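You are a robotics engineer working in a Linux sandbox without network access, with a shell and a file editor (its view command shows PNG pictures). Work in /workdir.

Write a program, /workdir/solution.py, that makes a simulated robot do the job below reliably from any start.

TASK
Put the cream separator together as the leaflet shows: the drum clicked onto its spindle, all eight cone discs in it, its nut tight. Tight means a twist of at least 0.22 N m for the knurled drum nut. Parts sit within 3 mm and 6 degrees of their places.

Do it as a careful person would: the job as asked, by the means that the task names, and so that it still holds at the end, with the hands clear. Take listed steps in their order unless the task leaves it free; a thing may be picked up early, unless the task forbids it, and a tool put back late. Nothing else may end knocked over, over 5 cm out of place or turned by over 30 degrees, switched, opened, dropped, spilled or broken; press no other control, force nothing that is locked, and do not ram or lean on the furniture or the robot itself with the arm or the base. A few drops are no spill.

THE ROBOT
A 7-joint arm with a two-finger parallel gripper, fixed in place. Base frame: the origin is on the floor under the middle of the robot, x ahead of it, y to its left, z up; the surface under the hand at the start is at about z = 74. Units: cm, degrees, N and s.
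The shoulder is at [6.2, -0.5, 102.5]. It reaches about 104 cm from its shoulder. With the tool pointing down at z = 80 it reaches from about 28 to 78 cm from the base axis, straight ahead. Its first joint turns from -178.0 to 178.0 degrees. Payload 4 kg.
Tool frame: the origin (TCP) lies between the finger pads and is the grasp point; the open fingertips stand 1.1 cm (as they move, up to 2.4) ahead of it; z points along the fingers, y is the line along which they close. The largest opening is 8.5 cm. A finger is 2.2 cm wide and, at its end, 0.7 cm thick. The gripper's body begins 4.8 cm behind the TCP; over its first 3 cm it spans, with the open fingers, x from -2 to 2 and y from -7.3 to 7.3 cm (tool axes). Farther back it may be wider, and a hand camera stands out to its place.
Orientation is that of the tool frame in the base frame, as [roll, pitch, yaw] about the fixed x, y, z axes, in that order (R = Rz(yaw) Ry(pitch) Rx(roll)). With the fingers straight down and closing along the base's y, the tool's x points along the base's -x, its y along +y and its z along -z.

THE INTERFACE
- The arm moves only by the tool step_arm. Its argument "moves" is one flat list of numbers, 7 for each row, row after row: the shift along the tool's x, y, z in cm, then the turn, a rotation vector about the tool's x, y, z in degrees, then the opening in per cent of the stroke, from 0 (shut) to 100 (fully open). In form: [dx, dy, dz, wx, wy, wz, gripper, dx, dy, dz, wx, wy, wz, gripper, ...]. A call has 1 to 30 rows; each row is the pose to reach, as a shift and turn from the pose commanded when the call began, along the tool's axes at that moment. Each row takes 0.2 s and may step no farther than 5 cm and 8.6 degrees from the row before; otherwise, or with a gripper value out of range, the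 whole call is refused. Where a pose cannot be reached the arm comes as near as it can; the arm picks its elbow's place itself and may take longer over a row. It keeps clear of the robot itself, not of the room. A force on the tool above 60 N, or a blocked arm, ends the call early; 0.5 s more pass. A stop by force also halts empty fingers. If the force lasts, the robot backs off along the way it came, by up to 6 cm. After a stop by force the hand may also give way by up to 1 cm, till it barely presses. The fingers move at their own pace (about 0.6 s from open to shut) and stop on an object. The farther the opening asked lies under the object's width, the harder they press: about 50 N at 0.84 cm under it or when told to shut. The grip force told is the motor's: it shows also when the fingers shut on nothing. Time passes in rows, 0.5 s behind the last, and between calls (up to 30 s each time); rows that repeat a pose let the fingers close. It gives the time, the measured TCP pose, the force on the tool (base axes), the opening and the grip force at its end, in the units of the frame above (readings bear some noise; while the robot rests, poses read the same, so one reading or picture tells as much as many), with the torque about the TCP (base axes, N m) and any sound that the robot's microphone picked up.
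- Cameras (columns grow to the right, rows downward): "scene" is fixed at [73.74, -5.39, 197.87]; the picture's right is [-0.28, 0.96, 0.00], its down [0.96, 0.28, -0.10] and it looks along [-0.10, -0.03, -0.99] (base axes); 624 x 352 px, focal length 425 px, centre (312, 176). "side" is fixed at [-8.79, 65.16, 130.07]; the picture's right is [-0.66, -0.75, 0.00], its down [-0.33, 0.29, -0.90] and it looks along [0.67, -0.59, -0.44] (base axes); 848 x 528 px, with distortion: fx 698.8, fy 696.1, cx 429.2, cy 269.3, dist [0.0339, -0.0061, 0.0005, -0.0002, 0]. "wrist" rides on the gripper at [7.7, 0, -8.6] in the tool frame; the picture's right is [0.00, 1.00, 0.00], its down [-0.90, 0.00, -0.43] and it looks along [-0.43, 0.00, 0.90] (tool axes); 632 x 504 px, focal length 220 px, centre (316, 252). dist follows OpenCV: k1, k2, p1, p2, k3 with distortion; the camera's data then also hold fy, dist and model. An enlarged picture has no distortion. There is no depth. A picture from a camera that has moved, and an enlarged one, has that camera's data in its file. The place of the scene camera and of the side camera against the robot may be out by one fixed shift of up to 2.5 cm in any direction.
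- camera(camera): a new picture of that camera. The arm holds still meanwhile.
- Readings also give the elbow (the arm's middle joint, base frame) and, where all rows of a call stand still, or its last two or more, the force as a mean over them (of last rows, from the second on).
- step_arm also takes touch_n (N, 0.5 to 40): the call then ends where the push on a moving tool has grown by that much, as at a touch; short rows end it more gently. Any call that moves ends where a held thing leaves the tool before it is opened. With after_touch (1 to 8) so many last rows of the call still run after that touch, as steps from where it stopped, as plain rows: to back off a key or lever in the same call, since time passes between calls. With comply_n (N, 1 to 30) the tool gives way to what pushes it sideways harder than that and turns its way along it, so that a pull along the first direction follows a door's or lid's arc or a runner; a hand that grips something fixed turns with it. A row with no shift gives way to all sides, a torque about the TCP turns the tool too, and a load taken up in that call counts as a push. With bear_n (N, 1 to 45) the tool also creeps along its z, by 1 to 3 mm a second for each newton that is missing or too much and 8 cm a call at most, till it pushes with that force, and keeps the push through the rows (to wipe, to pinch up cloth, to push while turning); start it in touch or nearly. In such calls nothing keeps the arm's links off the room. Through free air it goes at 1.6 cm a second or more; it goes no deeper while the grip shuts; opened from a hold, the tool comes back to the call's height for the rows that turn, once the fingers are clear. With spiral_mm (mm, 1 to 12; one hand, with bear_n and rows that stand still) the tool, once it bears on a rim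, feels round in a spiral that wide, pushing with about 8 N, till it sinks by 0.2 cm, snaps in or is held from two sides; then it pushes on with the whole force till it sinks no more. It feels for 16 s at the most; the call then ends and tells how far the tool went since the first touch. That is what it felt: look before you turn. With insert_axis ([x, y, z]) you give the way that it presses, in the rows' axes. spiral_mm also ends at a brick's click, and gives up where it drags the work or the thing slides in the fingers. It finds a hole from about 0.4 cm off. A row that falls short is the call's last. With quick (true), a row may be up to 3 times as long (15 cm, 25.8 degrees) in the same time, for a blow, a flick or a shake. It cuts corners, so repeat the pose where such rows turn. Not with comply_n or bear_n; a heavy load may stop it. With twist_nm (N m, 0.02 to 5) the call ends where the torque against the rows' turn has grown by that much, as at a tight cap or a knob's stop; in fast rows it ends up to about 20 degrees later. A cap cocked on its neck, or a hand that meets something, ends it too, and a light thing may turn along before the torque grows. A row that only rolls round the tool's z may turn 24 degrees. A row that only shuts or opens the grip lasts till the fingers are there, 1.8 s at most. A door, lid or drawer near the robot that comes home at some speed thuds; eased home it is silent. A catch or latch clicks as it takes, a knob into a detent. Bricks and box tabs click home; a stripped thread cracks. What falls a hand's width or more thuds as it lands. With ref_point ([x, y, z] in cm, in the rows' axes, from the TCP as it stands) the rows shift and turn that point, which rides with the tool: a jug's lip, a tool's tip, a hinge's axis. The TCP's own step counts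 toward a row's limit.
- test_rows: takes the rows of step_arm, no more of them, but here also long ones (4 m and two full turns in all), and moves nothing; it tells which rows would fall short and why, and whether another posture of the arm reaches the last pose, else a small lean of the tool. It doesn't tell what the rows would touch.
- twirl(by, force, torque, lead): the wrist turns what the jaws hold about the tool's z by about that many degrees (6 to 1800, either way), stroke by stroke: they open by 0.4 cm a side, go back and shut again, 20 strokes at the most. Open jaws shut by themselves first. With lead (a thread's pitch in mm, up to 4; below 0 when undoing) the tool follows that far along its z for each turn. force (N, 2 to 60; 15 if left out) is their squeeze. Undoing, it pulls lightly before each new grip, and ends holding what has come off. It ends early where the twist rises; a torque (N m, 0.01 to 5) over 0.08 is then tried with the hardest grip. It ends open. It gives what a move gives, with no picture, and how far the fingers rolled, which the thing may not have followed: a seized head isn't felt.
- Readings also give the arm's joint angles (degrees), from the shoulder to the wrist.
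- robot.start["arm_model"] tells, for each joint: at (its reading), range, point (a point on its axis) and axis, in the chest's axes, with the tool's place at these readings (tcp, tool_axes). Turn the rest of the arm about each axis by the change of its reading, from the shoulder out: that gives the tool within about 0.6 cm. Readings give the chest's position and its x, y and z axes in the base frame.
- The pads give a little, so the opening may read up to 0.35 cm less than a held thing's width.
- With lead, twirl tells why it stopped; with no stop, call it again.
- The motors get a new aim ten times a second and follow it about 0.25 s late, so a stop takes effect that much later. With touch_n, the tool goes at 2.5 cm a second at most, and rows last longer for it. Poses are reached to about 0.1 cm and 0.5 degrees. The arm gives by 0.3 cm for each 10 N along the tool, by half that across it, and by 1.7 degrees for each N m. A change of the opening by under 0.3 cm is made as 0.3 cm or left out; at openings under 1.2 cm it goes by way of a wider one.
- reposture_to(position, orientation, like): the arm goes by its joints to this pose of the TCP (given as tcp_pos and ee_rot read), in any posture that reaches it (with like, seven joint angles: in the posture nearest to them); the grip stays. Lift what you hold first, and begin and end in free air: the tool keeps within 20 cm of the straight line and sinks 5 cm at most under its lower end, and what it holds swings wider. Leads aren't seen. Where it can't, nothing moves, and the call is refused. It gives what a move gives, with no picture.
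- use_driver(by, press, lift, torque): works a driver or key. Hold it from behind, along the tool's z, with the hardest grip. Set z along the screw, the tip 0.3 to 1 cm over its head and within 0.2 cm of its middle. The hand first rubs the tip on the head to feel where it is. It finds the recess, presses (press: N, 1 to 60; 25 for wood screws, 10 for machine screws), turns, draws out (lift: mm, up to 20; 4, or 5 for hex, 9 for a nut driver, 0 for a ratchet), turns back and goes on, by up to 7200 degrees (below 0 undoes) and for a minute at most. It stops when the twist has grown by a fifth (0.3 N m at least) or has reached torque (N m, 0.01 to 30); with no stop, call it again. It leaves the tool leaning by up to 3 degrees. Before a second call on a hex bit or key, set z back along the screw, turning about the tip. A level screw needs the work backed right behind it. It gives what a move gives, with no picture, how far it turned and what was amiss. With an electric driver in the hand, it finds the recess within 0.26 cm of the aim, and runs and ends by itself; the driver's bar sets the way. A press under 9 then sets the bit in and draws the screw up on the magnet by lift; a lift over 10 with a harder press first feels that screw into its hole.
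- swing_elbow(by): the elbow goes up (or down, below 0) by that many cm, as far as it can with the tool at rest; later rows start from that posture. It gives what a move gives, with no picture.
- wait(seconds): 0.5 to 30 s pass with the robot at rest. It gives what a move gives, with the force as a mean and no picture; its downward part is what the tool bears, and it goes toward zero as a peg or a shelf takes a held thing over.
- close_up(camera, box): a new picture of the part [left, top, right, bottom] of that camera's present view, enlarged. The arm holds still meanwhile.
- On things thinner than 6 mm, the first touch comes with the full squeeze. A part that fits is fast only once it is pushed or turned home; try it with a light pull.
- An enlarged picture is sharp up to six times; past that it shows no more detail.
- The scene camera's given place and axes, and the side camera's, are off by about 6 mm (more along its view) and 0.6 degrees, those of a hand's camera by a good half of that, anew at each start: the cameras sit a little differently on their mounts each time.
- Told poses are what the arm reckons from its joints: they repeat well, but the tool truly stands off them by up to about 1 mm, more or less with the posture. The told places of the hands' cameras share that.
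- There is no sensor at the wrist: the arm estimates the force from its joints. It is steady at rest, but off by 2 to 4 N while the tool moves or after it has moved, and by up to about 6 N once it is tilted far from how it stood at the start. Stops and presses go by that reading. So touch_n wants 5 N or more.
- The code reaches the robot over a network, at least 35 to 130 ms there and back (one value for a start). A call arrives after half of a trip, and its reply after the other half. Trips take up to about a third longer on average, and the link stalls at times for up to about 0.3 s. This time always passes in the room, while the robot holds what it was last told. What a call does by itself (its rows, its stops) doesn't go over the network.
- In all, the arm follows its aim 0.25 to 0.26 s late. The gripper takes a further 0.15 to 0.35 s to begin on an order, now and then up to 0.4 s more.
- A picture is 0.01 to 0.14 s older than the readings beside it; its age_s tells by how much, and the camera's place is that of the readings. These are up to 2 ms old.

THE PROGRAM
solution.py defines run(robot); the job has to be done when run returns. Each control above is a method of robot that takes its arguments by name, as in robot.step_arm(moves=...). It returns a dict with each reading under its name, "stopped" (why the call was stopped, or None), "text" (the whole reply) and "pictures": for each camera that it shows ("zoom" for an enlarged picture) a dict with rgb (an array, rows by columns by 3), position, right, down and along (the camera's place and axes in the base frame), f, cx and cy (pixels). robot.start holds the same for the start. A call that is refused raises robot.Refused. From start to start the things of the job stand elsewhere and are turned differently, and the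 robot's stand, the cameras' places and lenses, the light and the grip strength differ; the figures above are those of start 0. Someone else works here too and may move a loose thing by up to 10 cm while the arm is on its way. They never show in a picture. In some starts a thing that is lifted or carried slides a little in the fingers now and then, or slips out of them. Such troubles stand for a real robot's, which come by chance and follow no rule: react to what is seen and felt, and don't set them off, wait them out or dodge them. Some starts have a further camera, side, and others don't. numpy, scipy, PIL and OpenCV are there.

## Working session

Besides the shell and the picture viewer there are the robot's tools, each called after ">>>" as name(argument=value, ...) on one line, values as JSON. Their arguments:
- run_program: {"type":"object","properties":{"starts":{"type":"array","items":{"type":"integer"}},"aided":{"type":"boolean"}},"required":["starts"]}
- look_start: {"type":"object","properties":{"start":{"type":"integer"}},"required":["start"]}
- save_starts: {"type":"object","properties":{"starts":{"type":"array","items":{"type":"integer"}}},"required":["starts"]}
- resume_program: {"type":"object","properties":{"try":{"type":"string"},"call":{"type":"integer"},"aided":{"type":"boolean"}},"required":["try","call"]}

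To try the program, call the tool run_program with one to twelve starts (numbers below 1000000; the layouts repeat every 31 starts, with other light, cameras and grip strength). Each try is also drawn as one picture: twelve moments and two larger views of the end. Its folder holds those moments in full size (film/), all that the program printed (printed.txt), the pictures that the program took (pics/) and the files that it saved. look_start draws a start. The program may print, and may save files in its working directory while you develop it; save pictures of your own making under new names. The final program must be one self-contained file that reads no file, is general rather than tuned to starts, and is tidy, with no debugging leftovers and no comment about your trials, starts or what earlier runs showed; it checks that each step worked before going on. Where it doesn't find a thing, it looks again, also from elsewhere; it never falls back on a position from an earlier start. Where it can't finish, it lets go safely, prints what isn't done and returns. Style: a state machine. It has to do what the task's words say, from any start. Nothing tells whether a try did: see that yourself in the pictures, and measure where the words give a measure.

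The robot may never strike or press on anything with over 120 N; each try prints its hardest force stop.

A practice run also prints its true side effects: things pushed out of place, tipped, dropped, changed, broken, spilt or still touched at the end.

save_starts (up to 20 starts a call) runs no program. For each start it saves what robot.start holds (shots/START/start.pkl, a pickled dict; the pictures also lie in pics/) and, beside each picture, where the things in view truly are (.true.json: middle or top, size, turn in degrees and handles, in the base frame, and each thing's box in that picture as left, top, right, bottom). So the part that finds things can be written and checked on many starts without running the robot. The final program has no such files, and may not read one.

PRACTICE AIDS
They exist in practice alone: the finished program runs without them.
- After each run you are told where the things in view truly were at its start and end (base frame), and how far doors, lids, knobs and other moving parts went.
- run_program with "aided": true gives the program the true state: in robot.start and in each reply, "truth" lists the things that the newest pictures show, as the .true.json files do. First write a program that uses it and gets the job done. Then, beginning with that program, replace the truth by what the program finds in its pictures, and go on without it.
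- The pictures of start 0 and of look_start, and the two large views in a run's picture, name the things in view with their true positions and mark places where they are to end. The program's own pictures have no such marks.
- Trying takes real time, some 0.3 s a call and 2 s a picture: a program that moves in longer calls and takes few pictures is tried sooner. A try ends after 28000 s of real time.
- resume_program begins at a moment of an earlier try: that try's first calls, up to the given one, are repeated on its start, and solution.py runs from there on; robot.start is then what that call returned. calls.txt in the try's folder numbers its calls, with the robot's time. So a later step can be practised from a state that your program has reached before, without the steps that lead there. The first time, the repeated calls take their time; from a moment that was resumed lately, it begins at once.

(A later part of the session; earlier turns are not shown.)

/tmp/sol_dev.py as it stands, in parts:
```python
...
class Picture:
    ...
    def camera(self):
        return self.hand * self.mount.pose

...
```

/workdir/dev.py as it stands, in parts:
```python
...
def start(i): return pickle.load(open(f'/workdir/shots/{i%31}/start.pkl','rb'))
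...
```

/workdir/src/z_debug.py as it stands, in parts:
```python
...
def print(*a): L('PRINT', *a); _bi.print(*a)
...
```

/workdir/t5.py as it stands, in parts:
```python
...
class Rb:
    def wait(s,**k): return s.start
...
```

```bash
cd /workdir && cat src/p3_survey.py
```

```text
# ---------------------------------------------------------------- finding the parts

def hue_and_saturation(colours):
    hsv = cv2.cvtColor(np.float32(colours).reshape(1, -1, 3) / 255, cv2.COLOR_RGB2HSV).reshape(np.shape(colours))
    return hsv[..., 0], hsv[..., 1]


def has_colour(colours, name):
    """Which of the colours pass for the named one."""
    hue, spread, palest, deepest = {
        'red': (7, 16, 0.42, 1), 'orange': (20, 12, 0.32, 1), 'yellow': (40, 14, 0.35, 1), 'brass': (36, 18, 0.25, 1),
        'green': (115, 45, 0.25, 1), 'blue': (210, 18, 0.42, 1), 'wood': (29, 14, 0.15, 0.55),
        'ivory': (40, 180, 0, 0.33), 'white': (0, 180, 0, 0.25), 'steel': (0, 180, 0, 0.4)}[name]
    hues, saturation = hue_and_saturation(colours)
    return (np.abs(wrap(hues - hue)) <= spread) & (saturation >= palest) & (saturation <= deepest)


def colours_at(points, pictures, bodies):
    """The colours of those points that are in view."""
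    return np.concatenate([picture.colours(picture.project(points[None]))[0, picture.unhidden(points, bodies)]
                           for picture in pictures])


def colour_match(body, pictures, others=()):
    """The share of a body's patch that shows in its colour; 1 if too little of it is in view to tell."""
    colours = colours_at(body.pose.to_world(circle(*body.shape.patch, np.arange(0, 360, 10))), pictures, [body, *others])
    return has_colour(colours, body.shape.colour).mean() if len(colours) >= 6 else 1.0


def headed(body, pictures, others=()):
    """The body spun to the heading that its nose's colour and its block's edges show, and how clearly (0 to 1)."""
    nose, block = body.shape.nose, body.shape.blocks[0]
    poses = [body.pose.spun(spin) for spin in np.arange(0, 360, 0.75)]
    bodies = [Body(replace(body.shape, blocks=[]), body.pose), *others]
    directions = np.stack([(pose * block.pose).R[:, 0] for pose in poses])[:, None]

    def share(local, measure):
        points, total, count = np.stack([pose.to_world(local) for pose in poses]), 0.0, 10
        for picture in pictures:
            seen = picture.unhidden(points.reshape(-1, 3), bodies).reshape(points.shape[:2])
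            total, count = total + (seen * measure(picture, points)).sum(1), count + seen.sum(1)
        return total / count

    def coloured(picture, points):
        return has_colour(picture.colours(picture.project(points)), nose.colour)

    def edged(picture, points):
        return agreement(picture, points, edge_normals(picture, points, directions), 0.1)

    scores = (share(nose.on, coloured) - 0.7 * share(nose.beside, coloured) + 2 * share(block.long_edges(), edged)) / 3
    scores = ndimage.gaussian_filter1d(scores, 1.0, mode='wrap')
    return Body(body.shape, poses[np.argmax(scores)]), scores.max()


def tint(colours):
    """A colour without its brightness."""
    logs = np.log(colours + 8.0)
    return logs - logs.mean(-1, keepdims=True)


class Plan:
    """A raster over a stretch of the table, with the pictures that show it. Rows run along x, columns along y."""

    CELL = 0.2

    def __init__(self, pictures, low, high):
        self.pictures, self.low = pictures, np.array(low, float)
        self.xy = np.stack(np.meshgrid(*(np.arange(a, b, self.CELL) for a, b in zip(low, high)), indexing='ij'), -1)

    def view(self, picture, z):
        """A picture laid onto the level z, and the mask of what it covers."""
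        camera = picture.camera
        pixels = picture.pixels((self.xy @ camera.R[:2] + (z * UP - camera.p) @ camera.R).astype(np.float32))
        return picture.colours(pixels), picture.shows(pixels)

    def at(self, image, points):
        cells = np.rint((np.asarray(points)[..., :2] - self.low) / self.CELL).astype(int)
        cells = np.clip(cells, 0, np.array(image.shape[:2]) - 1)
        return image[cells[..., 0], cells[..., 1]]

    def round_mean(self, image, radius, weight=np.ones_like):
        """For each cell, the mean of an image along a circle round it, weighted by twice the bearing."""
        steps = np.arange(-int(radius / self.CELL) - 3, int(radius / self.CELL) + 4) * self.CELL
        rows, cols = np.meshgrid(steps, steps, indexing='ij')
        ring = np.exp(-0.5 * ((np.hypot(rows, cols) - radius) / 0.14) ** 2)
        kernel = ring / ring.sum() * weight(2 * np.arctan2(rows, cols))
        return cv2.filter2D(np.float32(image), -1, np.float32(kernel), borderType=cv2.BORDER_CONSTANT)

    def standing(self, shape, z):
        """The likely places of a part that stands upright at the level z, with their scores, the best first."""
        total, weight, best = 0.0, 0.0, 0.0
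        for picture in self.pictures:
            score = 0.0
            for radius, height in shape.marks:
                image, covered = self.view(picture, z + height)
                for part, wave in zip(edge_field(image, 3.0), (np.cos, np.sin)):
                    score = score + self.round_mean(part * covered, radius, wave) / len(shape.marks)
            image, covered = self.view(picture, z + shape.patch[1])
            share = self.round_mean(covered, shape.radius)
            coloured = self.round_mean(has_colour(image, shape.colour) & covered, shape.patch[0])
            score = score / np.maximum(share, 0.7) * np.minimum(1, 0.2 + 2 * coloured)
            total, weight, best = total + score * share, weight + share, np.maximum(best, score)
        scores = (best + total / np.maximum(weight, 0.7)) / 2
        peaks = np.argwhere((scores == ndimage.maximum_filter(scores, 15)) & (scores > 0.3))
        return sorted(((Body(shape, upright(*self.xy[row, col], z)), scores[row, col]) for row, col in peaks),
                      key=lambda entry: -entry[1])

    def shown(self, test, z):
        """The cells of the level z whose colour passes a test in at least one picture."""
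        views = (self.view(picture, z) for picture in self.pictures)
        return np.any([test(image) & covered for image, covered in views], axis=0)

    def nearest(self, test, z):
        """The same, in the picture taken nearest to each cell, and for each cell that picture's number."""
        views = [self.view(picture, z) for picture in self.pictures]
        numbers = np.argmin([np.linalg.norm(self.xy - picture.camera.p[:2], axis=-1) + 1e3 * ~covered
                             for picture, (_, covered) in zip(self.pictures, views)], axis=0)
        return np.choose(numbers, [test(image) for image, _ in views]), numbers

    def blobs(self, mask, trim=0.6):
        """The connected parts of a mask, as arrays of places, the largest first."""
        mask = cv2.morphologyEx(np.uint8(mask), cv2.MORPH_OPEN, np.ones((round(trim / self.CELL),) * 2))
        labels, _ = ndimage.label(mask)
        found = [self.xy[box][labels[box] == k + 1] for k, box in enumerate(ndimage.find_objects(labels))]
        return sorted(found, key=len, reverse=True)


def is_smooth(image, slope=3.0):
    return np.hypot(*edge_field(image, slope)) < 0.6


def table_test(colour):
    """A test for the parts of an image that look like the bare table of this colour."""
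    def test(image):
        brighter = np.maximum(0, np.log((image.sum(-1) + 1) / colour.sum()) - 0.2)
        return is_smooth(image) & (np.linalg.norm(tint(image) - tint(colour), axis=-1) + 0.5 * brighter < 0.17)
    return test


def rectangle(places):
    """The smallest rectangle round places: its pose on the table, with x along its short side, and its sides."""
    middle, sides, yaw = cv2.minAreaRect(np.float32(places))
    return upright(*middle, TABLE, yaw + 90 * (sides[0] > sides[1])), sorted(sides)


def find_leaflet(places):
    """The leaning leaflet, from the places of the table that it hides."""
    corners = cv2.approxPolyDP(cv2.convexHull(np.float32(places)), 1.0, True)[:, 0]
    sides = [(a, b) for a, b in zip(corners, np.roll(corners, -1, 0)) if (a + b)[0] / 2 < places[:, 0].mean()]
    a, b = sorted(max(sides, key=lambda side: abs(side[1][1] - side[0][1])), key=lambda end: end[1])
    foot = upright(*(a + b) / 2, TABLE, bearing(b - a) - 90)
    width = LEAFLET_WIDTH + 2 + abs(np.linalg.norm(b - a) - LEAFLET_WIDTH)
    return Block(foot * Pose(about_y(LEAFLET_LEAN), np.zeros(3)) * upright(10, 0, 0), (20, width, LEAFLET_LENGTH))


def resting_slack(body):
    """How far a body that rests on something may be off, along its own axes and about them."""
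    return (0.05, 0.5, 0.5, 5, 0.7) if 20 < body.pose.tilt < 160 else (0.5, 0.5, 0.3, 3, 3)


class Scene:
    """What is known of the table and the things on it."""

    def __init__(self):
        self.stack = []         # the housing and the parts that are in place
        self.loose = []
        self.fixtures = []      # the board with its pegs, and the leaflet
        self.board = None
        self.racks = []         # the kinds of parts that the board has racks for, and the racks' places
        self.plan = None
        self.top = None         # the plan's cells that lie on the table
        self.bare = None        # those that some picture shows with nothing on them

    def things(self, but=None):
        return [thing for thing in self.stack + self.loose + self.fixtures if thing is not but]

    def bodies(self, but=None):
        return [body for body in self.stack + self.loose if body is not but]

    def floor(self, point):
        on_board = self.board is not None and self.board.distance(np.array([*point[:2], TABLE + 0.4])) < 0
        return TABLE + BOARD_TOP * on_board

    def lay_out(self, pictures):
        """Maps the table from pictures that cover it."""
        self.plan = plan = Plan(pictures, (20, -84), (104, 84))
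        image, covered = plan.view(pictures[len(pictures) // 2], TABLE)
        ahead = covered & (plan.xy[..., 0] > 42) & (plan.xy[..., 1] < 10)
        self.bare = plan.shown(table_test(np.median(image[ahead], axis=0)), TABLE)
        places, *others = plan.blobs(self.bare, 1.6)
        for blob in others:
            joined = np.concatenate([places, blob])
            if len(blob) * Plan.CELL ** 2 > 350 and rectangle(joined)[1][1] < TABLE_WIDTH + 4:
                places = joined
        pose, sides = rectangle(places)
        self.top = np.all(np.abs((plan.xy - pose.p[:2]) @ pose.R[:2, :2]) < np.array(sides) / 2 - 0.3, axis=-1)
        self.top &= plan.shown(lambda view: True, TABLE)

    def unexplained(self, things, margin):
        """The cells of the table that are covered by something else than these things."""
        covered = self.top & ~self.bare
        places = self.plan.xy[covered]
        heights = TABLE + np.array([0.4, 2, 4, 8])
        points = np.stack([np.c_[places, np.full(len(places), z)] for z in heights])
        for thing in things:
            near = thing.distance(points).min(0) < margin
            if isinstance(thing, Body) and thing.pose.tilt < 20:
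                near |= np.linalg.norm(places - thing.pose.p[:2], axis=1) < thing.shape.radius
            points, places = points[:, ~near], places[~near]
        left = np.zeros_like(covered)
        left[tuple(np.rint((places - self.plan.low) / Plan.CELL).astype(int).T)] = True
        return left

    def strays(self):
        """The stretches of the table and the board on which edges show that belong to nothing known."""
        plan = self.plan
        edges, numbers = plan.nearest(lambda image: ~is_smooth(image, 9.0), TABLE + 0.4)
        points = np.dstack([plan.xy, np.full(edges.shape, TABLE + 0.4)])
        flat_board = Block(self.board.pose.raised(-5), (*self.board.size[:2], 10))
        edges &= ndimage.binary_erosion(self.top, iterations=4) & (np.abs(flat_board.distance(points)) > 1.0)
        sights = np.array([picture.camera.p for picture in plan.pictures])[numbers[edges]] - points[edges]
        rays = points[edges] + sights / sights[:, 2:] * np.r_[0:6:1.0, 6:34:2.0][:, None, None]
        left = np.arange(rays.shape[1])
        for thing in self.things(but=self.board):
            left = left[thing.distance(rays[:, left]).min(0) > 0.9]
        strays = np.zeros_like(edges)
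        strays[tuple(np.argwhere(edges)[left].T)] = True
        return plan.blobs(ndimage.binary_closing(strays, iterations=7), 0.6)

    def has_room(self, body):
        """Whether a body that was made out can be where it seems to be."""
        inside = Pose(body.pose.R, body.middle).to_world(0.6 * (body.shape.skin - body.shape.height / 2 * UP))
        return self.plan.at(self.top, body.middle) and all(
            np.linalg.norm((other.middle - body.middle)[:2]) > 0.8 * max(other.shape.radius, body.shape.radius)
            and other.distance(inside).min() > 0 for other in self.bodies())

    def level(self, shape, point):
        """The height at which a part would stand at a point: on its rack, on the board or on the table."""
        if self.board is None or any(kind is shape and np.linalg.norm((rack - point)[:2]) < 1.2 for kind, rack in self.racks):
            return TABLE + ON_BOARD.get(shape, 0.0)
        return self.floor(point)

    def find_standing(self, shape, count):
        """Adds up to so many upright parts of a kind to the loose things."""
        levels = {TABLE + level for level in (ON_BOARD.get(shape, 0.0), 0.0, BOARD_TOP)} if count else ()
        found = sorted((entry for level in levels for entry in self.plan.standing(shape, level)), key=lambda entry: -entry[1])
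        for body, score in found:
            if count > 0 and score > 0.55 and body.pose.p[2] == self.level(shape, body.pose.p) and self.has_room(body):
                self.loose.append(headed(body, self.plan.pictures, self.bodies())[0] if shape.nose else body)
                count -= 1

    def find_fixtures(self):
        """Finds the board, what the parts stand on there, and the leaflet."""
        plan, aside = self.plan, [body for body in self.bodies() if body.shape not in ON_BOARD]
        wood = plan.shown(lambda image: has_colour(image, 'wood'), TABLE + BOARD_TOP) & self.unexplained(aside, 1.0)
        discs = np.array([body.pose.p for body in self.loose if body.shape is DISC])
        blobs = [blob for blob in plan.blobs(wood, 1.4) if len(blob) > 2000]
        if not blobs or not len(discs):
            raise Setback('the board with the discs was not found')
        pose, sides = rectangle(min(blobs, key=lambda blob: np.linalg.norm(blob.mean(0) - discs.mean(0)[:2])))
        self.board = Block(pose, (*sides, BOARD_TOP))
        self.fixtures = [self.board]
        self.racks = [(body.shape, body.pose.p) for body in self.loose if body.shape in ON_BOARD]
        for body in self.loose:
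            foot = Pose(pose.R, np.array([*body.pose.p[:2], TABLE]))
            body.pose = body.pose.raised(self.level(body.shape, foot.p) - body.pose.p[2])
            if body.shape in (DISC, NECKED):
                self.fixtures.append(Body(PEG, foot))
            elif body.shape is RING:
                self.fixtures += [Block(foot * upright(0, side * RAIL_OFFSET, 0), RAIL) for side in (-1, 1)]
            elif body.shape is PLUG:
                self.fixtures.append(Body(PLUG_HOLDER, foot))
        hidden = plan.blobs(self.unexplained(self.things(), 1.5), 2.0)
        if hidden and len(hidden[0]) * Plan.CELL ** 2 > 150:
            self.fixtures.append(find_leaflet(hidden[0]))

    def find_fallen(self, shape):
        """Looks for a part, however it rests, wherever something unknown covers the table."""
        blobs = [blob for blob in self.strays() if len(blob) * Plan.CELL ** 2 > 0.5 * shape.radius ** 2][:4]
        fits = [found for blob in blobs for found in self.resting(shape, blob, self.plan.pictures)]
        fits = [found for found in fits if found.count > 40 and found.support > 0.3 and self.has_room(found.body)]
        if fits:
            self.loose.append(max(fits, key=lambda found: found.support).body)

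    def resting(self, shape, places, pictures):
        """The best fit of each way in which a part may rest on the given places."""
        middle, others = places.mean(0), self.bodies()
        reach = min(np.linalg.norm(places - middle, axis=1).max(), 5.0)
        shifts = level_shifts(reach, 0.25)
        for rest in shape.rests():
            tries = []
            for yaw in np.arange(0, 360, 6) if 1 < rest.tilt < 179 else [0]:
                body = Body(shape, upright(0, 0, self.floor(middle), yaw) * rest)
                body = Body(shape, body.pose.shifted([*(middle - body.middle[:2]), 0]))
                tries.append(best_shift(body, pictures, shifts, others, blur=0.15))
            body = max(tries, key=lambda entry: entry[1])[0]
            yield fit(body, pictures, resting_slack(body), others)
```

```bash
cd /workdir && cat src/p4_arm.py src/p5_plan.py
```

```text
# ---------------------------------------------------------------- the arm

SHOULDER = np.array([6.0, 0.0, 102.5])
UPPER_ARM, FOREARM, WRIST_TO_TCP = 42.1, 31.45, 30.95
JOINT_LIMITS = np.array([175, 126, 175, 145, 175, 117, 175.0])
REACH = 71.8                # of the wrist from the shoulder, short of a stretched elbow


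def pose_at(joints):
    upper = about_z(joints[0]) @ about_y(joints[1])
    fore = upper @ about_z(-joints[2]) @ about_y(joints[3])
    tool = fore @ about_z(-joints[4]) @ about_y(joints[5]) @ about_z(180 - joints[6])
    return Pose(tool, SHOULDER + UPPER_ARM * upper[:, 2] + FOREARM * fore[:, 2] + WRIST_TO_TCP * tool[:, 2])


def wrist_of(tool):
    return tool.p - WRIST_TO_TCP * tool.axis - SHOULDER


def posture(tool):
    """The joint angles for a tool pose, with the elbow up; None if it is out of reach."""
    wrist = wrist_of(tool)
    span = np.linalg.norm(wrist)
    if not 20 < span < REACH or np.hypot(*wrist[:2]) < 12:
        return None
    elbow = np.degrees(np.arccos((span ** 2 - UPPER_ARM ** 2 - FOREARM ** 2) / (2 * UPPER_ARM * FOREARM)))
    shoulder = angle_between(wrist / span, UP) - np.degrees(np.arcsin(FOREARM * np.sin(np.radians(elbow)) / span))
    hand = (about_z(bearing(wrist)) @ about_y(shoulder + elbow)).T @ tool.R @ about_z(180)
    roll = wrap(2 * bearing(hand[:, 2])) / 2
    bent = about_z(-roll) @ hand
    pitch = np.degrees(np.arctan2(bent[0, 2], bent[2, 2]))
    joints = np.array([bearing(wrist), shoulder, 0, elbow, -roll, pitch, -bearing((about_y(-pitch) @ bent)[:, 0])])
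    return joints if np.all(np.abs(joints) < JOINT_LIMITS - 5) else None


def strain(joints):
    """A cost for postures near the joints' limits or with a stretched elbow."""
    margins = np.append(JOINT_LIMITS - np.abs(joints), joints[3] - 15)
    return np.sum(np.maximum(0, 1 - margins / 30) ** 2) * 3 + (joints[6] / 180) ** 2 + (joints[4] / 120) ** 2


def within_reach(tool):
    """The pose itself, or the nearest one at its height that the wrist reaches."""
    wrist = wrist_of(tool)
    out = np.hypot(*wrist[:2])
    nearest, farthest = np.sqrt(np.maximum(np.array([29.0, REACH - 0.5]) ** 2 - wrist[2] ** 2, 15.0 ** 2))
    return tool.shifted((np.clip(out, nearest, farthest) - out) * unit(wrist * [1, 1, 0]))


def subdivided(poses, step, angle):
    """The poses that follow the first one, filled in so that no step is longer than given."""
    filled = []
    for a, b in zip(poses, poses[1:]):
        count = int(max(1, *np.ceil(np.array(a.gap(b)) / [step, angle])))
        filled += [a.toward(b, k / count) for k in range(1, count + 1)]
    return filled


class Arm:
    """The robot's controls, in terms of tool poses in the base frame."""

    def __init__(self, robot):
        self.robot = robot
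        self.reply = robot.wait(seconds=0.5)
        self.lens = robot.camera(camera='wrist')['pictures']['wrist']
        self.mount = Mount(self.reply, self.lens)
        self.aim = self.pose
        self.opening = FULL_OPENING

    @property
    def pose(self):
        return tool_pose(self.reply)

    @property
    def joints(self):
        return np.array(self.reply['joint angles'], float)

    @property
    def width(self):
        return self.reply['width']

    def call(self, control, **arguments):
        """Runs a control after which the arm's aim is where it stands."""
        try:
            self.reply = getattr(self.robot, control)(**arguments)
        except self.robot.Refused as refusal:
            raise Setback(f'{control} was refused: {refusal}')
        self.aim = self.pose
        return self.reply

    def follow(self, poses, step=3.0, angle=6.0, **options):
        """Moves through the poses. Returns why it was stopped on the way, if it was."""
        waiting = subdivided([self.aim, *poses], step, angle)
        while waiting:
            batch, waiting = waiting[:30], waiting[30:]
            rows = [[*self.aim.to_local(pose.p), *turn_vector(self.aim.R.T @ pose.R), 100 * self.opening / FULL_OPENING]
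                    for pose in batch]
            stopped = self.call('step_arm', moves=[float(value) for row in rows for value in row], **options)['stopped']
            if stopped:
                return stopped
            if np.all(np.array(batch[-1].gap(self.pose)) < [0.25, 1.2]):
                self.aim = batch[-1].toward(self.pose, 0.3)
        return None

    def go(self, *poses, **options):
        """Moves through the poses, with nothing expected in the way."""
        for way in (poses, poses[-1:], poses[-1:]):
            stopped = self.follow(way, **options)
            if stopped:
                raise Setback(f'the arm was stopped: {stopped}')
            if np.all(np.array(poses[-1].gap(self.pose)) < [0.6, 3.0]):
                return
            self.follow([self.aim])
        raise Setback('the arm did not get to its place')

    def settle(self, pose):
        """Goes to a pose and makes up for what is missing."""
        self.go(pose, step=1.5)
        for _ in range(2):
            if np.any(np.array(pose.gap(self.pose)) > [0.08, 0.6]):
                self.go(self.aim * self.pose.inverse() * self.pose.toward(pose, 0.8))

    def rise(self, height):
        """Goes up to a height, or as near to it as the arm gets."""
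        if self.pose.p[2] < height:
            self.follow([within_reach(self.pose.raised(height - self.pose.p[2]))], step=1.5, touch_n=15)

    def set_opening(self, opening):
        self.opening = float(np.clip(opening, 0, FULL_OPENING))
        self.follow([self.aim] * 2)

    def repost(self, pose):
        """Goes by the joints to a pose in free air, with the elbow up."""
        angles = Rotation.from_matrix(pose.R).as_euler('xyz', degrees=True)
        if posture(pose) is None:
            raise Setback('a place is out of reach')
        self.call('reposture_to', position=pose.p.tolist(), orientation=angles.tolist(), like=posture(pose).tolist())

    def picture(self, points=None):
        """A picture of the hand camera, enlarged to the points if some are given."""
        box = np.array([[72, 0], [560, 389.0]])
        if points is not None:
            lens, seen = self.lens, (self.pose * self.mount.pose).to_local(points)
            size = np.array(lens['rgb'].shape[1::-1])
            pixels = np.clip([lens['cx'], lens['cy']] + lens['f'] * seen[:, :2] / np.maximum(seen[:, 2:], 1), 0, size)
            half = size / 2 * np.clip((np.ptp(pixels, axis=0) / size).max(), 0.2, 1)
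            middle = np.clip((pixels.min(0) + pixels.max(0)) / 2, half, size - half)
            box = np.array([middle - half, middle + half])
        reply = self.robot.close_up(camera='wrist', box=[int(round(value)) for value in box.ravel()])
        return Picture(reply['pictures']['zoom'], self.mount, self.width)

    def picture_of(self, body, margin=1.5):
        skin = body.pose.to_world(body.shape.skin)
        return self.picture(skin + margin * unit(skin - body.middle))

    def viewpoint(self, point, distance, yaw=0.0, lean=12.0, aside=0.0):
        """A tool pose from which the camera sees a point. At a lean of 12 it looks straight down on it."""
        R = about_z(bearing(point - SHOULDER) + 180 + yaw) @ DOWN @ about_y(lean)
        sight = R @ about_y(-12) @ turn([aside, 0, 0]) @ UP
        return within_reach(Pose(R, point - distance * sight - R @ self.mount.told.p))


# ---------------------------------------------------------------- planning

def room(points, radii, things):
    """The least gap between some balls and the things or the table."""
    gaps = [(points[..., 2] - radii).min() - TABLE]
    rough = points.reshape(-1, 3)[::7]
    for thing in things:
        if thing.distance(rough).min() < 9:
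            gaps.append((thing.distance(points) - radii).min())
    return min(gaps)


def hand_room(tools, opening, things, spare=0.25):
    """The least gap round the hand at these poses. All but its fingers need some room to spare."""
    fingers, rest = hand_balls(round(opening, 1))
    balls = np.concatenate([fingers, rest + [0, 0, 0, spare]])
    return room(np.stack([tool.to_world(balls[:, :3]) for tool in tools]), balls[:, 3], things)


def part_room(poses, shape, things):
    return room(np.stack([pose.to_world(shape.skin) for pose in poses]), 0.0, things)


@dataclass(frozen=True)
class Hold:
    """A grip, the side from which it is taken, and the tool's lean about the line on which it closes."""
    grip: Grip
    side: float
    lean: float

    @property
    def on_pad(self):
        """The place of contact in the tool's frame."""
        return np.array([-np.sign(self.lean) * self.grip.corner, 0, fingertip(self.grip.width) - self.grip.bite])

    @property
    def tool(self):
        """The tool's pose in the part's frame."""
        R = about_z(self.side) @ DOWN @ about_y(self.lean)
        contact = about_z(self.side) @ [0, self.grip.radius, self.grip.height]
        return Pose(R, contact - R @ self.on_pad)


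@dataclass
class Station:
    """Where the hand takes a part or lets it go."""
    hold: Hold
    part: Pose
    rise: float         # how high over it the hand comes and leaves
    drop: float         # how far over its place the part is let go, as the hand gets no lower
    cost: float

    @property
    def tool(self):
        return self.part * self.hold.tool


def squared(body, yaw):
    """The pose of a body whose heading does not matter, spun to a yaw or, if it is tilted, so that its y is level."""
    pose = body.pose
    if body.shape.nose:
        return pose
    return pose.spun(yaw - bearing(pose.R[:, 0]) if pose.tilt < 5 else bearing(pose.R[2]) + 180)


class Planner:
    """Chooses holds that suit both ends of a move, and ways on which nothing is touched."""

    def __init__(self, scene):
        self.scene = scene

    def station(self, shape, pose, hold, rise, things, drops):
        tool = pose * hold.tool
        if abs(tool.R[2, 1]) > 0.3 or tool.axis[2] > 0.05:
            return None
        postures = [posture(tool), posture(tool.raised(rise))]
        if any(joints is None for joints in postures):
            return None
        for drop in np.arange(drops[0], drops[1] + 0.1, 0.4):
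            if all(hand_room([tool.raised(drop)], opening, things) > 0.1 for opening in (hold.grip.open, hold.grip.width)):
                break
        else:
            return None
        way = [tool.raised(height) for height in np.linspace(drop, rise, 7)]
        gap = hand_room(way, hold.grip.open, things)
        if gap < 0.1 or hand_room(way, hold.grip.open, [Body(shape, pose.raised(drop))]) < 0.05:
            return None
        cost = max(map(strain, postures)) + (angle_between(-tool.axis, UP) / 25) ** 2 + 0.5 * drop + 0.5 / min(gap, 2.0)
        cost += max(0, -hold.lean) / 12     # the camera sees best from above
        return Station(hold, pose, rise, drop, cost)

    def stations(self, body, grip, lean, rise, things, drops=(0, 0)):
        """The stations for a grip and a lean, from all sides that work."""
        pose = squared(body, bearing(self.scene.board.pose.R[:, 0]))
        sides = np.arange(0, 360, 15) if pose.tilt < 20 or pose.tilt > 160 else (0, 180)
        found = (self.station(body.shape, pose, Hold(grip, side, lean), rise, things, drops) for side in sides)
        return [station for station in found if station]

    def transfer(self, body, goal, rise, drops=(0, 0), max_lean=180):
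        """The best pair of stations for moving a body to a goal, or None."""
        shape, things, best = body.shape, self.scene.things(but=body), None
        grips = [replace(grip, radius=radius) for grip in shape.grips for radius in {grip.radius, -grip.radius}]
        options = [(grip, lean) for grip in grips for size in grip.leans if size <= max_lean for lean in {size, -size}]

        def least_cost(option):
            return sum(((pose.tilt - abs(option[1])) / 25) ** 2 for pose in (body.pose, goal))

        for grip, lean in sorted(options, key=least_cost):
            if best and least_cost((grip, lean)) > best[0] - 0.5:
                break
            picks = self.stations(body, grip, lean, PICK_RISE, things)
            places = self.stations(Body(shape, goal), grip, lean, rise, things, drops) if picks else []
            for pick, place in itertools.product(picks, places):
                if not shape.nose or pick.hold.side == place.hold.side:
                    cost = pick.cost + place.cost
                    if not best or cost < best[0]:
                        best = cost, pick, place
        return best and best[1:]

    def free_spots(self, body, radius):
        """Places on the bare table with that much room round them, the handiest first."""
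        scene, plan = self.scene, self.scene.plan
        inside = ndimage.distance_transform_edt(scene.top)[::10, ::10] * Plan.CELL
        places = np.dstack([plan.xy[::10, ::10], np.full(inside.shape, TABLE + 0.5)])
        gaps = np.min([inside + 1] + [thing.distance(places + z * UP) for thing in scene.things(but=body)
                                      for z in (0, 3, 7)], axis=0)
        cost = (np.abs(np.linalg.norm(places[..., :2] - SHOULDER[:2], axis=-1) - 52) / 6) ** 2 \
            + np.linalg.norm(places - body.middle, axis=-1) / 15 - np.minimum(gaps - radius, 7) / 1.5
        spots = []
        for place in places[gaps > radius][np.argsort(cost[gaps > radius])]:
            if all(np.linalg.norm(place[:2] - spot) > 7 for spot in spots):
                spots.append(place[:2])
        return spots[:6]

    def stopover(self, body, direct):
        """A move to a spot on the table from which the part can go on; direct(body) plans its last move."""
        shape = body.shape
        for spot in self.free_spots(body, shape.radius + (5.0 if shape.blocks else 1.5)):
            for yaw in bearing(body.pose.R[:, 0]) + np.array([0, 60, -60, 120, -120, 180] if shape.nose else [0]):
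                goal = upright(*spot, TABLE, yaw)
                move = self.transfer(body, goal, STOPOVER_RISE)
                if move and self.supposing(body, goal, direct):
                    return move
        return None

    def turnabout(self, body, onward):
        """A move that lays a lying part down again, in a way from which onward(body) finds a plan."""
        rest = body.shape.rests()[2]
        for spot, yaw in itertools.product(self.free_spots(body, body.shape.height / 2 + 2)[:3], (90, -90, 0, 45, -45)):
            goal = upright(0, 0, TABLE, bearing(spot - SHOULDER[:2]) + yaw) * rest
            goal = goal.shifted([*(spot - Body(body.shape, goal).middle[:2]), 0])
            move = self.transfer(body, goal, STOPOVER_RISE)
            if move and self.supposing(body, goal, onward):
                return move
        return None

    @staticmethod
    def supposing(body, pose, plan):
        """What a plan would be if the body stood at that pose."""
        kept, body.pose = body.pose, pose
        try:
            return plan(body)
        finally:
            body.pose = kept

    def route(self, start, joints, goal, opening, held=None):
        """Tool poses that lead up, across by the joints, and down to the goal. held is a body in the tool's frame."""
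        things, target = self.scene.things(), posture(goal)
        if target is None:
            raise Setback('a place is out of reach')
        count = int(np.abs(target - joints).max() / 6) + 2
        across = [start, *(pose_at(between) for between in np.linspace(joints, target, count)[1:-1]), goal]
        for level in np.arange(min(start.p[2], goal.p[2]), TABLE + 58, 1.5):
            way = [within_reach(tool.raised(max(0.0, level - tool.p[2]))) for tool in across]
            tools = [way[0], *subdivided(way, 2.0, 8.0)]
            if hand_room(tools, opening, things) > 1.2 and (
                    held is None or part_room([tool * held.pose for tool in tools], held.shape, things) > 1.0):
                return [way[0], *way, way[-1], goal]
        raise Setback('no free way was found')


PICK_RISE, STOPOVER_RISE = 6.0, 4.0
```

```bash
cd /workdir && cat src/p6_job.py src/z_debug.py
```

```text
# ---------------------------------------------------------------- the job

@dataclass
class Step:
    """A part and its place: the height of its foot over the housing's, and its heading from the label."""
    shape: Shape
    height: float
    heading: float = 0.0
    drops: tuple = (0.0, 0.0)   # how far it may slide down the drum's tube by itself, at least and at most
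    entry: float = 0.8          # how far over its place the close fit begins
    proud: float = 0.0          # how far over its place it comes to rest until it is fastened


DISC_PITCH = 0.6
STEPS = [
    Step(DRUM, 6.3, entry=1.5, proud=0.6), Step(RING, 8.7, drops=(0.4, 2.4)),
    *(Step(DISC, 9.15 + k * DISC_PITCH, drops=(0.2, 4.6), entry=7.15 - k * DISC_PITCH) for k in range(8)),
    Step(NECKED, 9.15 + 8 * DISC_PITCH, drops=(0.0, 0.8), entry=2.35),
    Step(HOOD, 9.1, entry=1.3), Step(NUT, 17.9, proud=0.8),
    Step(MILK, 9.5, heading=-60), Step(CREAM, 17.1, heading=60), Step(CHAMBER, 19.9), Step(FLOAT, 20.2),
    Step(TANK, 22.9), Step(PLUG, 23.2)]
SEARCH_ORDER = [TANK, MILK, CREAM, CHAMBER, FLOAT, NECKED, RING, PLUG, DISC, HOOD, NUT, DRUM]
NUT_TORQUE, NUT_PITCH = 0.35, 1.75
SURE = 0.6                      # the support from which a fit is believed
TRIES = 4                       # setbacks that one step may have


class State(Enum):
    SURVEY = auto()
    CHOOSE = auto()
    PLAN = auto()
    APPROACH = auto()
    GRASP = auto()
    CARRY = auto()
    SET = auto()
    FASTEN = auto()
    RELEASE = auto()
    CHECK = auto()
    RECOVER = auto()
    FINISH = auto()


class Job:
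    """The state machine. Each state is a method that returns the next state."""

    def __init__(self, robot):
        self.arm = Arm(robot)
        self.scene = Scene()
        self.planner = Planner(self.scene)
        self.steps = list(STEPS)
        self.part = None            # the body that is being worked on
        self.pick = self.place = None
        self.final = False          # whether this move ends in the part's place
        self.held = None            # the part, in the tool's frame
        self.setbacks = 0           # in the present step

    def run(self):
        state = State.SURVEY
        while state is not None:
            try:
                state = getattr(self, state.name.lower())()
            except Setback as setback:
                print(f'{state.name.lower()}: {setback}')
                self.setbacks += 1
                state = State.FINISH if self.setbacks > TRIES + 1 else State.RECOVER

    # ------------------------------------------------------------ states

    def survey(self):
        """Looks over the whole table, each time from other places, and finds the parts that are still to go in."""
        arm, scene = self.arm, self.scene
        arm.opening = 0.0
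        arm.rise(max([body.top + 9 for body in scene.stack] + [TABLE + 30]))
        ahead, height, count = ((47, 44, 4), (48, 41, 5), (43, 43, 6))[self.setbacks % 3]
        views = [Pose(about_z(180) @ DOWN @ about_y(13), np.array([ahead, y, TABLE + height]))
                 for y in np.linspace(-42, 42, count)]
        arm.repost(views[0])
        pictures = []
        for view in views:
            arm.go(view, step=4.5)
            pictures.append(arm.picture())
        scene.loose = []
        if not scene.board:
            scene.lay_out(pictures)
            self.calibrate()
        scene.lay_out(pictures)
        for shape in SEARCH_ORDER:
            scene.find_standing(shape, self.missing(shape))
        if not scene.board:
            scene.find_fixtures()
        for shape in SEARCH_ORDER:
            if self.missing(shape):
                scene.find_fallen(shape)
        return State.CHOOSE

    def choose(self):
        if not self.steps:
            return State.FINISH
        parts = [body for body in self.scene.loose if body.shape is self.steps[0].shape]
        if not parts:
            raise Setback(f'the {self.steps[0].shape.name} was not found')
        self.part = min(parts, key=lambda body: np.linalg.norm(body.middle - self.scene.stack[0].middle))
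        if self.part.pose.tilt > 20 or self.part.shape.nose:
            self.inspect(self.part)
        return State.PLAN

    def plan(self):
        planner = self.planner
        move = self.final_move(self.part)
        self.final = move is not None
        move = move or planner.stopover(self.part, self.final_move)
        if not move and self.part.pose.tilt > 20:
            move = planner.turnabout(self.part, lambda body: planner.stopover(body, self.final_move))
        if not move:
            raise Setback(f'no hold was found for the {self.part.shape.name}')
        self.pick, self.place = move
        return State.APPROACH

    def approach(self):
        """Comes down over the part, looking from three heights."""
        arm, part, pick = self.arm, self.part, self.pick
        arm.opening = pick.hold.grip.open
        self.travel(within_reach(pick.tool.raised(max(pick.rise, TABLE + 18 - pick.tool.p[2]))))
        self.check_surroundings()
        arm.go(pick.tool.raised(pick.rise), touch_n=12)
        pictures = [arm.picture_of(part, 2.5)]
        self.locate(part, pictures, 1.5)
        arm.go(self.grasp_pose().raised(2.5), touch_n=12)
        pictures.append(arm.picture_of(part))
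        self.locate(part, pictures, 0.3)
        return State.GRASP

    def grasp(self):
        arm, part, grip = self.arm, self.part, self.pick.hold.grip
        tool = self.grasp_pose()
        arm.go(tool.raised(2.2))
        arm.go(tool, step=0.4, touch_n=9)
        arm.settle(tool)
        arm.set_opening(grip.width - grip.squeeze)
        self.check_grip()
        self.held = Body(part.shape, arm.pose.inverse() * part.pose)
        self.scene.loose.remove(part)
        arm.go(tool.raised(self.pick.rise), step=1.2)
        self.measure_held()
        return State.CARRY

    def carry(self):
        self.travel(self.set_pose().raised(self.place.rise))
        return State.SET

    def set(self):
        """Lowers the part onto its place. Where it catches, it is lifted, measured anew and tried a little aside."""
        arm, place = self.arm, self.place
        step = self.steps[0] if self.final else Step(self.part.shape, 0.0)
        for aside in [np.zeros(3)] * 2 + list(circle(0.12, 0, [0, 180, 90, 270])):
            self.measure_held()
            tool = self.set_pose().shifted(aside)
            arm.settle(tool.raised(min(place.rise - 0.7, arm.pose.p[2] - tool.p[2])))
            self.lower(tool, place.drop, step.entry)
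            self.check_grip()
            if arm.pose.p[2] - tool.p[2] < place.drop + step.proud + 0.35:
                return State.FASTEN if step.proud else State.RELEASE
            arm.go(arm.aim.raised(1.2), step=0.6)
        raise Setback(f'the {self.part.shape.name} catches on its way down')

    def fasten(self):
        """Presses the drum home or tightens the nut."""
        arm = self.arm
        if self.part.shape is DRUM:
            for _ in range(6):
                arm.follow([arm.aim] * 5, bear_n=45)
                if arm.reply.get('heard'):
                    return State.RELEASE
            raise Setback('the drum did not click')
        for _ in range(5):
            if arm.call('twirl', by=1800, force=20, torque=NUT_TORQUE, lead=NUT_PITCH)['stopped']:
                return State.RELEASE
        raise Setback('the nut did not get tight')

    def release(self):
        arm, place = self.arm, self.place
        arm.set_opening(place.hold.grip.open)
        self.held = None
        arm.go(arm.aim.raised(max(place.tool.p[2] + place.rise - arm.aim.p[2], 4.0)), step=1.5)
        return State.CHECK

    def check(self):
        """Sees whether the part is where it was to go; if not, it is taken up again."""
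        part, scene, goal = self.part, self.scene, self.place.part
        part.pose = goal
        if part.shape.nose or not self.is_seen(part, [self.arm.picture_of(part)], 0.5) or self.misfit(part, goal) > 0.8:
            part.pose = goal
            self.inspect(part)
        if part.pose.p[2] < goal.p[2] - 0.4:
            raise Setback(f'the {part.shape.name} is not in its place')
        if self.final and self.misfit(part, goal) < 1:
            scene.stack.append(Body(part.shape, self.goal()))
            self.steps.pop(0)
            self.setbacks = 0
            return State.CHOOSE
        if self.final:
            print(f'check: the {part.shape.name} does not sit right')
            self.setbacks += 1
        scene.loose.append(part)
        return State.FINISH if self.setbacks > TRIES else State.PLAN

    def recover(self):
        """Frees the hand and takes it up, for a new start from the survey."""
        arm = self.arm
        if self.held and self.is_gripped():
            self.put_down()
        self.held = None
        if self.pick:
            arm.set_opening(max(arm.width, self.pick.hold.grip.open))
        arm.rise(max([body.top + 9 for body in self.scene.stack] + [TABLE + 30]))
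        return State.FINISH if self.setbacks > TRIES else State.SURVEY

    def finish(self):
        self.arm.rise(self.arm.pose.p[2] + 6)
        if self.steps:
            print('not done:', ', '.join(dict.fromkeys(step.shape.name for step in self.steps)))
        return None

    # ------------------------------------------------------------ looking

    def missing(self, shape):
        return sum(step.shape is shape for step in self.steps) - sum(body.shape is shape for body in self.scene.loose)

    def calibrate(self):
        """Finds the housing, and from several views of it the camera's true place on the hand."""
        arm, scene = self.arm, self.scene
        found = scene.plan.standing(HOUSING, TABLE)
        if not found:
            raise Setback('the housing was not found')
        housing, pictures = found[0][0], []
        scene.stack = [housing]
        for view in ((28, 88, 10, -36), (26, 60, 30, 0), (36, 0, 12, 0), (26, -40, -12, 0), (24, -88, 12, 0)):
            self.travel(arm.viewpoint(housing.pose.p + 8 * UP, *view))
            pictures.append(arm.picture_of(housing))
        found = fit(line_up(housing, pictures), pictures, (1, 1, 0.1, 0.01, 0.01), reach=0.4, free_mount=True)
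        if found.support < 0.75:
            raise Setback('the views of the housing do not agree')
        rim = colours_at(found.body.pose.to_world(circle(6.6, HOUSING.height, np.arange(0, 360, 10))), pictures, [])
        arm.mount.gains *= IVORY / np.exp(tint(np.median(rim, axis=0)))
        housing, score = headed(found.body, pictures)
        if score < 0.25:
            raise Setback('the label of the housing was not made out')
        scene.stack = [housing]

    def check_surroundings(self):
        """Makes sure that the things near the part are still where they were."""
        picture = self.arm.picture()
        for body in self.scene.loose:
            others = self.scene.bodies(but=body)
            near = np.linalg.norm(body.middle - self.part.middle) < body.shape.radius + 14
            if near and in_view(picture, body, others) > 0.7:
                score = best_shift(body, [picture], level_shifts(1.0, 0.15), others)[1]
                if score < 0.25 and not self.setbacks:
                    raise Setback(f'the {body.shape.name} is not where it was')

    def inspect(self, body):
        """Takes a closer look at a part from two sides."""
        pictures = []
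        for yaw, aside in ((-20, -18), (20, 18)):
            self.travel(self.arm.viewpoint(body.middle, body.top - body.middle[2] + 24, yaw, aside=aside))
            pictures.append(self.arm.picture_of(body, 3.0))
        self.locate(body, pictures, 1.5)
        if body.shape.nose:
            body.pose = headed(body, pictures, self.scene.bodies(but=body))[0].pose

    def is_seen(self, body, pictures, reach):
        """Whether the pictures show a body near its pose, which is then corrected."""
        others = self.scene.bodies(but=body)
        guess = best_shift(body, pictures, level_shifts(reach, 0.1), others)[0]
        found = fit(guess, pictures, resting_slack(body), others, reach=0.3)
        if found.support < (SURE if body.pose.tilt < 20 else 0.45) or colour_match(found.body, pictures, others) < 0.3:
            return False
        body.pose = found.body.pose
        return True

    def locate(self, body, pictures, reach):
        if not self.is_seen(body, pictures, reach):
            raise Setback(f'the {body.shape.name} is not where it should be')

    @staticmethod
    def misfit(body, goal):
        """How far a body is off its goal; 1 is the most that will do."""
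        off = goal.to_local(body.pose.p)
        heading = abs(bearing(body.pose.R[:, 0] @ goal.R)) if body.shape.nose else 0.0
        return max(np.hypot(*off[:2]) / 0.3, abs(off[2]) / 0.35, angle_between(body.pose.axis, goal.axis) / 5, heading / 4)

    def is_gripped(self):
        return abs(self.arm.width - self.pick.hold.grip.width + 0.1) < min(0.45, self.pick.hold.grip.width / 2 + 0.15)

    def check_grip(self):
        if not self.is_gripped():
            raise Setback(f'the {self.part.shape.name} is not in the fingers')

    def measure_held(self):
        """Finds out how the part sits in the fingers, in which it may have slid or swung."""
        self.check_grip()
        hand, hold = self.arm.pose, self.pick.hold
        body = Body(self.held.shape, hand * self.held.pose)
        pictures = [self.arm.picture_of(body)]
        found = fit(body, pictures, (0.3, 0.3, 0.3, 3, 3), reach=0.4)
        if found.support < 0.85:
            slides = level_shifts(0.9, 0.15) @ hand.R.T[[0, 2, 1]]
            swings = [hand * Pose(turn([x, y, 0]), np.zeros(3)).about(hold.on_pad) * self.held.pose
                      for x in ((-6, -3, 0, 3, 6) if hold.grip.radius else (0,)) for y in range(-20, 21, 4)]
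            guesses = sorted((best_shift(Body(body.shape, pose), pictures, slides) for pose in swings),
                             key=lambda entry: -entry[1])
            fits = [fit(guess, pictures, (0.3, 0.3, 0.3, 3, 3), reach=0.25) for guess, _ in guesses[:3]]
            found = max([found, *fits], key=lambda entry: entry.support)
        if found.support < SURE:
            raise Setback(f'the {body.shape.name} does not sit right in the fingers')
        self.held = Body(body.shape, pictures[0].hand.inverse() * found.body.pose)

    # ------------------------------------------------------------ moving

    def goal(self):
        step = self.steps[0]
        return self.scene.stack[0].pose.raised(step.height).spun(step.heading)

    def final_move(self, body):
        """The stations for taking a part straight to its place, or None."""
        if body.pose.tilt > 20:
            return None
        goal = self.goal()
        rise = max(other.top for other in self.scene.stack) - goal.p[2] + 1.5
        return self.planner.transfer(body, goal, rise, self.steps[0].drops, 0 if body.shape is NUT else 44)

    def grasp_pose(self):
        """The planned hold, on the part as it was last seen."""
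        planned, seen = self.pick.part, self.part.pose
        moved = Pose(swing(planned.axis, seen.axis) @ planned.R, seen.p)
        tool = moved * self.pick.hold.tool
        return Pose(self.pick.tool.R, tool.p) if planned.gap(moved)[1] < 3 else tool

    def set_pose(self):
        """The tool pose that puts the part, as it sits in the fingers, where it is to go."""
        goal, held, planned = self.place.part, self.held.pose, self.place.tool.R
        R = goal.R @ held.R.T if self.held.shape.nose else swing(planned @ held.axis, goal.axis) @ planned
        return Pose(R, goal.p - R @ held.p)

    def lower(self, tool, end, entry):
        """Goes down to a height over a pose, slowly at the height entry and at the end, unless it touches before."""
        height, way = self.arm.pose.p[2] - tool.p[2], []
        while height > end:
            height -= 0.1 if abs(height - entry - 0.15) < 0.65 else 0.15 if height < end + 0.7 else 0.4
            way.append(tool.raised(max(height, end - 0.05)))
        self.arm.follow(way, touch_n=6.5)

    def put_down(self):
        """Stands what the hand holds on a free spot of the table."""
        arm, shape = self.arm, self.held.shape
        body = Body(shape, arm.pose * self.held.pose)
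        for spot in self.planner.free_spots(body, shape.radius + 5.0)[:1]:
            lowest = body.pose.to_world(shape.skin)[:, 2].min()
            tool = arm.pose.shifted([*(spot - body.middle[:2]), TABLE - lowest])
            self.travel(within_reach(tool.raised(4.0)))
            self.lower(tool, -0.5, 0.8)

    def travel(self, goal):
        arm = self.arm
        arm.go(*self.planner.route(arm.pose, arm.joints, goal, max(arm.opening, arm.width), self.held))


def run(robot):
    Job(robot).run()


# ================================================================ development only
import pickle as _pk, time as _tm, builtins as _bi
from PIL import Image as _Im
np.set_printoptions(precision=2, suppress=True, linewidth=200)
_log = open('log.txt', 'w', buffering=1)
_n = {'pic': 0, 'call': 0, 'job': None}
def L(*a): _bi.print(*a, file=_log)
def print(*a): L('PRINT', *a); _bi.print(*a)
_call = Arm.call
def call(self, control, **a):
    want = None
    if control == 'step_arm':
        m = a['moves'][-7:]; want = self.aim * Pose(turn(m[3:6]), np.array(m[:3]))
    r = _call(self, control, **a); _n['call'] += 1
    if control == 'twirl' or (r['stopped'] and 'changed by as much' not in r['stopped']): L('STOP', r['stopped'], r['wrist_torque'])
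    opts = {k: v for k, v in a.items() if k not in ('moves', 'position', 'orientation', 'like')}
    extra = [l for l in r['text'].split('\n') if not l.startswith(('time', 'tcp_pos', 'ee_rot', 'contact_f', 'wrist_t', 'width', 'grasp_f', 'joint', 'elbow', 'chest'))]
    L('  c%d t%.0f %s%s %s p%s%s F%s w%.2f/%.0f q%s %s' % (_n['call'], r['time'], control[:5], len(a.get('moves', [])) // 7 or '', opts or '', self.pose.p - 74 * UP,
      '' if want is None else ' e%s %.1f' % (self.pose.p - want.p, want.gap(self.pose)[1]), np.round(r['contact_force']).astype(int), r['width'], r['grasp_force'], np.round(self.joints).astype(int), ' | '.join(extra)[:400]))
    return r
Arm.call = call
_pic = Arm.picture
def picture(self, points=None):
    p = _pic(self, points); _n['pic'] += 1; _n['call'] += 1; p.n = _n['pic']
    if p.n in (5, 6, 7): L('  hand-tcp', p.hand.to_local(self.pose.p))
    _Im.fromarray(p.rgb).save('i%03d.jpg' % p.n, quality=95)
    c = p.hand * p.mount.told
    _pk.dump(dict(position=c.p, right=c.R[:, 0], down=c.R[:, 1], along=c.R[:, 2], f=p.f, cx=p.centre[0] + .5, cy=p.centre[1] + .5, width=self.width, err=(p.mount.error.R, p.mount.error.p), told=(p.mount.told.R, p.mount.told.p), gains=p.mount.gains), open('i%03d.pkl' % p.n, 'wb'))
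    return p
Arm.picture = picture
_fit = fit
_fits = []
def fit(body, pictures, slack, others=(), **k):
    f = _fit(body, pictures, slack, others, **k); j = _n['job']; b = f.body
    rel = b.pose.p - j.scene.stack[0].pose.p if j.scene.stack else b.pose.p
    if len(pictures) < 4 or k.get('free_mount') or f.support > .4: L('  fit %s i%s sup %.2f n%d p%s rel%s moved%s tilt %.1f' % (b.shape.name, [p.n for p in pictures], f.support, f.count, b.pose.p - 74 * UP, rel, b.pose.p - body.pose.p, b.pose.tilt))
    _fits.append((b.shape.name, [p.n for p in pictures], b.pose.R, b.pose.p, f.support, [(o.shape.name, o.pose.R, o.pose.p) for o in others]))
    _pk.dump(_fits, open('fits.pkl', 'wb'))
    return f
_bs = best_shift
def best_shift(body, pictures, shifts, others=(), **k):
    import sys
    r = _bs(body, pictures, shifts, others, **k)
    if sys._getframe(1).f_code.co_name == 'check_surroundings': L('  near %s i%d %.2f' % (body.shape.name, pictures[0].n, r[1]))
    return r
_cm = colour_match
def colour_match(*a):
    r = _cm(*a)
    if r < 0.8: L('  colour %.2f' % r)
    return r
_hd = headed
def headed(body, pictures, *a, **k):
    r = _hd(body, pictures, *a, **k); L('  headed %s %.1f score %.2f' % (body.shape.name, bearing(r[0].pose.R[:, 0]), r[1]))
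    return r
def _wrap_state(name):
    f = getattr(Job, name)
    def g(self):
        _n['job'] = self; t = _tm.process_time()
        L('%s %s (c%d)' % (name.upper(), self.steps[0].shape.name if self.steps else '', _n['call']))
        r = f(self)
        if name == 'plan': L('  plan final=%s %s | %s side %s drop %s rise %.1f cost %.1f %.1f cpu %.1f' % (self.final, 'side %d lean %d r%.0f' % (self.pick.hold.side, self.pick.hold.lean, self.pick.hold.grip.radius), self.place.part.p, self.place.hold.side, self.place.drop, self.place.rise, self.pick.cost, self.place.cost, _tm.process_time() - t))
        if name == 'survey': L('  mount', self.arm.mount.error.p, turn_vector(self.arm.mount.error.R), 'housing', self.scene.stack[0].pose.p, 'label %.0f' % bearing(self.scene.stack[0].pose.R[:, 0]), [(b.shape.name, np.round(b.pose.p[:2]).tolist(), round(b.pose.tilt)) for b in self.scene.loose])
        if name in ('grasp', 'set') and self.held: L('  held', self.held.pose.p - self.pick.hold.tool.inverse().p, '%.1f' % angle_between(self.held.pose.axis, self.pick.hold.tool.inverse().axis))
        return r
    setattr(Job, name, g)
for _s in State:
    if hasattr(Job, _s.name.lower()): _wrap_state(_s.name.lower())
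```

```bash
cd /workdir && cp solution.py solution_keep.py && cat > solution.py <<'EOF'
import numpy as np
from scipy.spatial.transform import Rotation
np.set_printoptions(precision=3, suppress=True, linewidth=200)
def show(tag, r, k):
    d = r['pictures'][k]
    R = Rotation.from_euler('xyz', r['ee_rot'], degrees=True).as_matrix(); p = np.array(r['tcp_pos'])
    C = np.array([d['right'], d['down'], d['along']]).T
    print(tag, R.T @ (np.array(d['position']) - p), Rotation.from_matrix(R.T @ C).as_euler('xyz', degrees=True), 'f %.1f c %.1f %.1f' % (d['f'], d['cx'], d['cy']))
def run(robot):
    show('start', robot.start, 'wrist')
    print({k: v for k, v in robot.start['pictures']['wrist'].items() if k != 'rgb'}, robot.start['tcp_pos'], robot.start['ee_rot'])
    robot.wait(seconds=0.5)
    r = robot.camera(camera='wrist'); print(r.keys())
    if 'tcp_pos' not in r: r.update({k: v for k, v in robot.wait(seconds=0.5).items() if k in ('tcp_pos', 'ee_rot')})
    show('cam', r, 'wrist')
    def zoom(tag, box):
        r = robot.close_up(camera='wrist', box=box)
        if 'tcp_pos' not in r: r.update({k: v for k, v in robot.wait(seconds=0.5).items() if k in ('tcp_pos', 'ee_rot')})
        show(tag, r, 'zoom')
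    zoom('zoom', [72, 0, 560, 389])
    for mv in ([0, 0, 3, 0, 0, 5, 100], [3, 0, 0, 0, 7, 0, 100], [0, 3, 0, 5, 0, 0, 0]):
        r = robot.step_arm(moves=mv)
        if r.get('pictures') and 'wrist' in r['pictures']: show('step', r, 'wrist')
        zoom('zoom', [72, 0, 560, 389])
        zoom('zoom2', [250, 200, 400, 320])
        r = robot.camera(camera='wrist')
        if 'tcp_pos' not in r: r.update({k: v for k, v in robot.wait(seconds=0.5).items() if k in ('tcp_pos', 'ee_rot')})
        show('cam', r, 'wrist')
EOF
```

```text
(no output)
```

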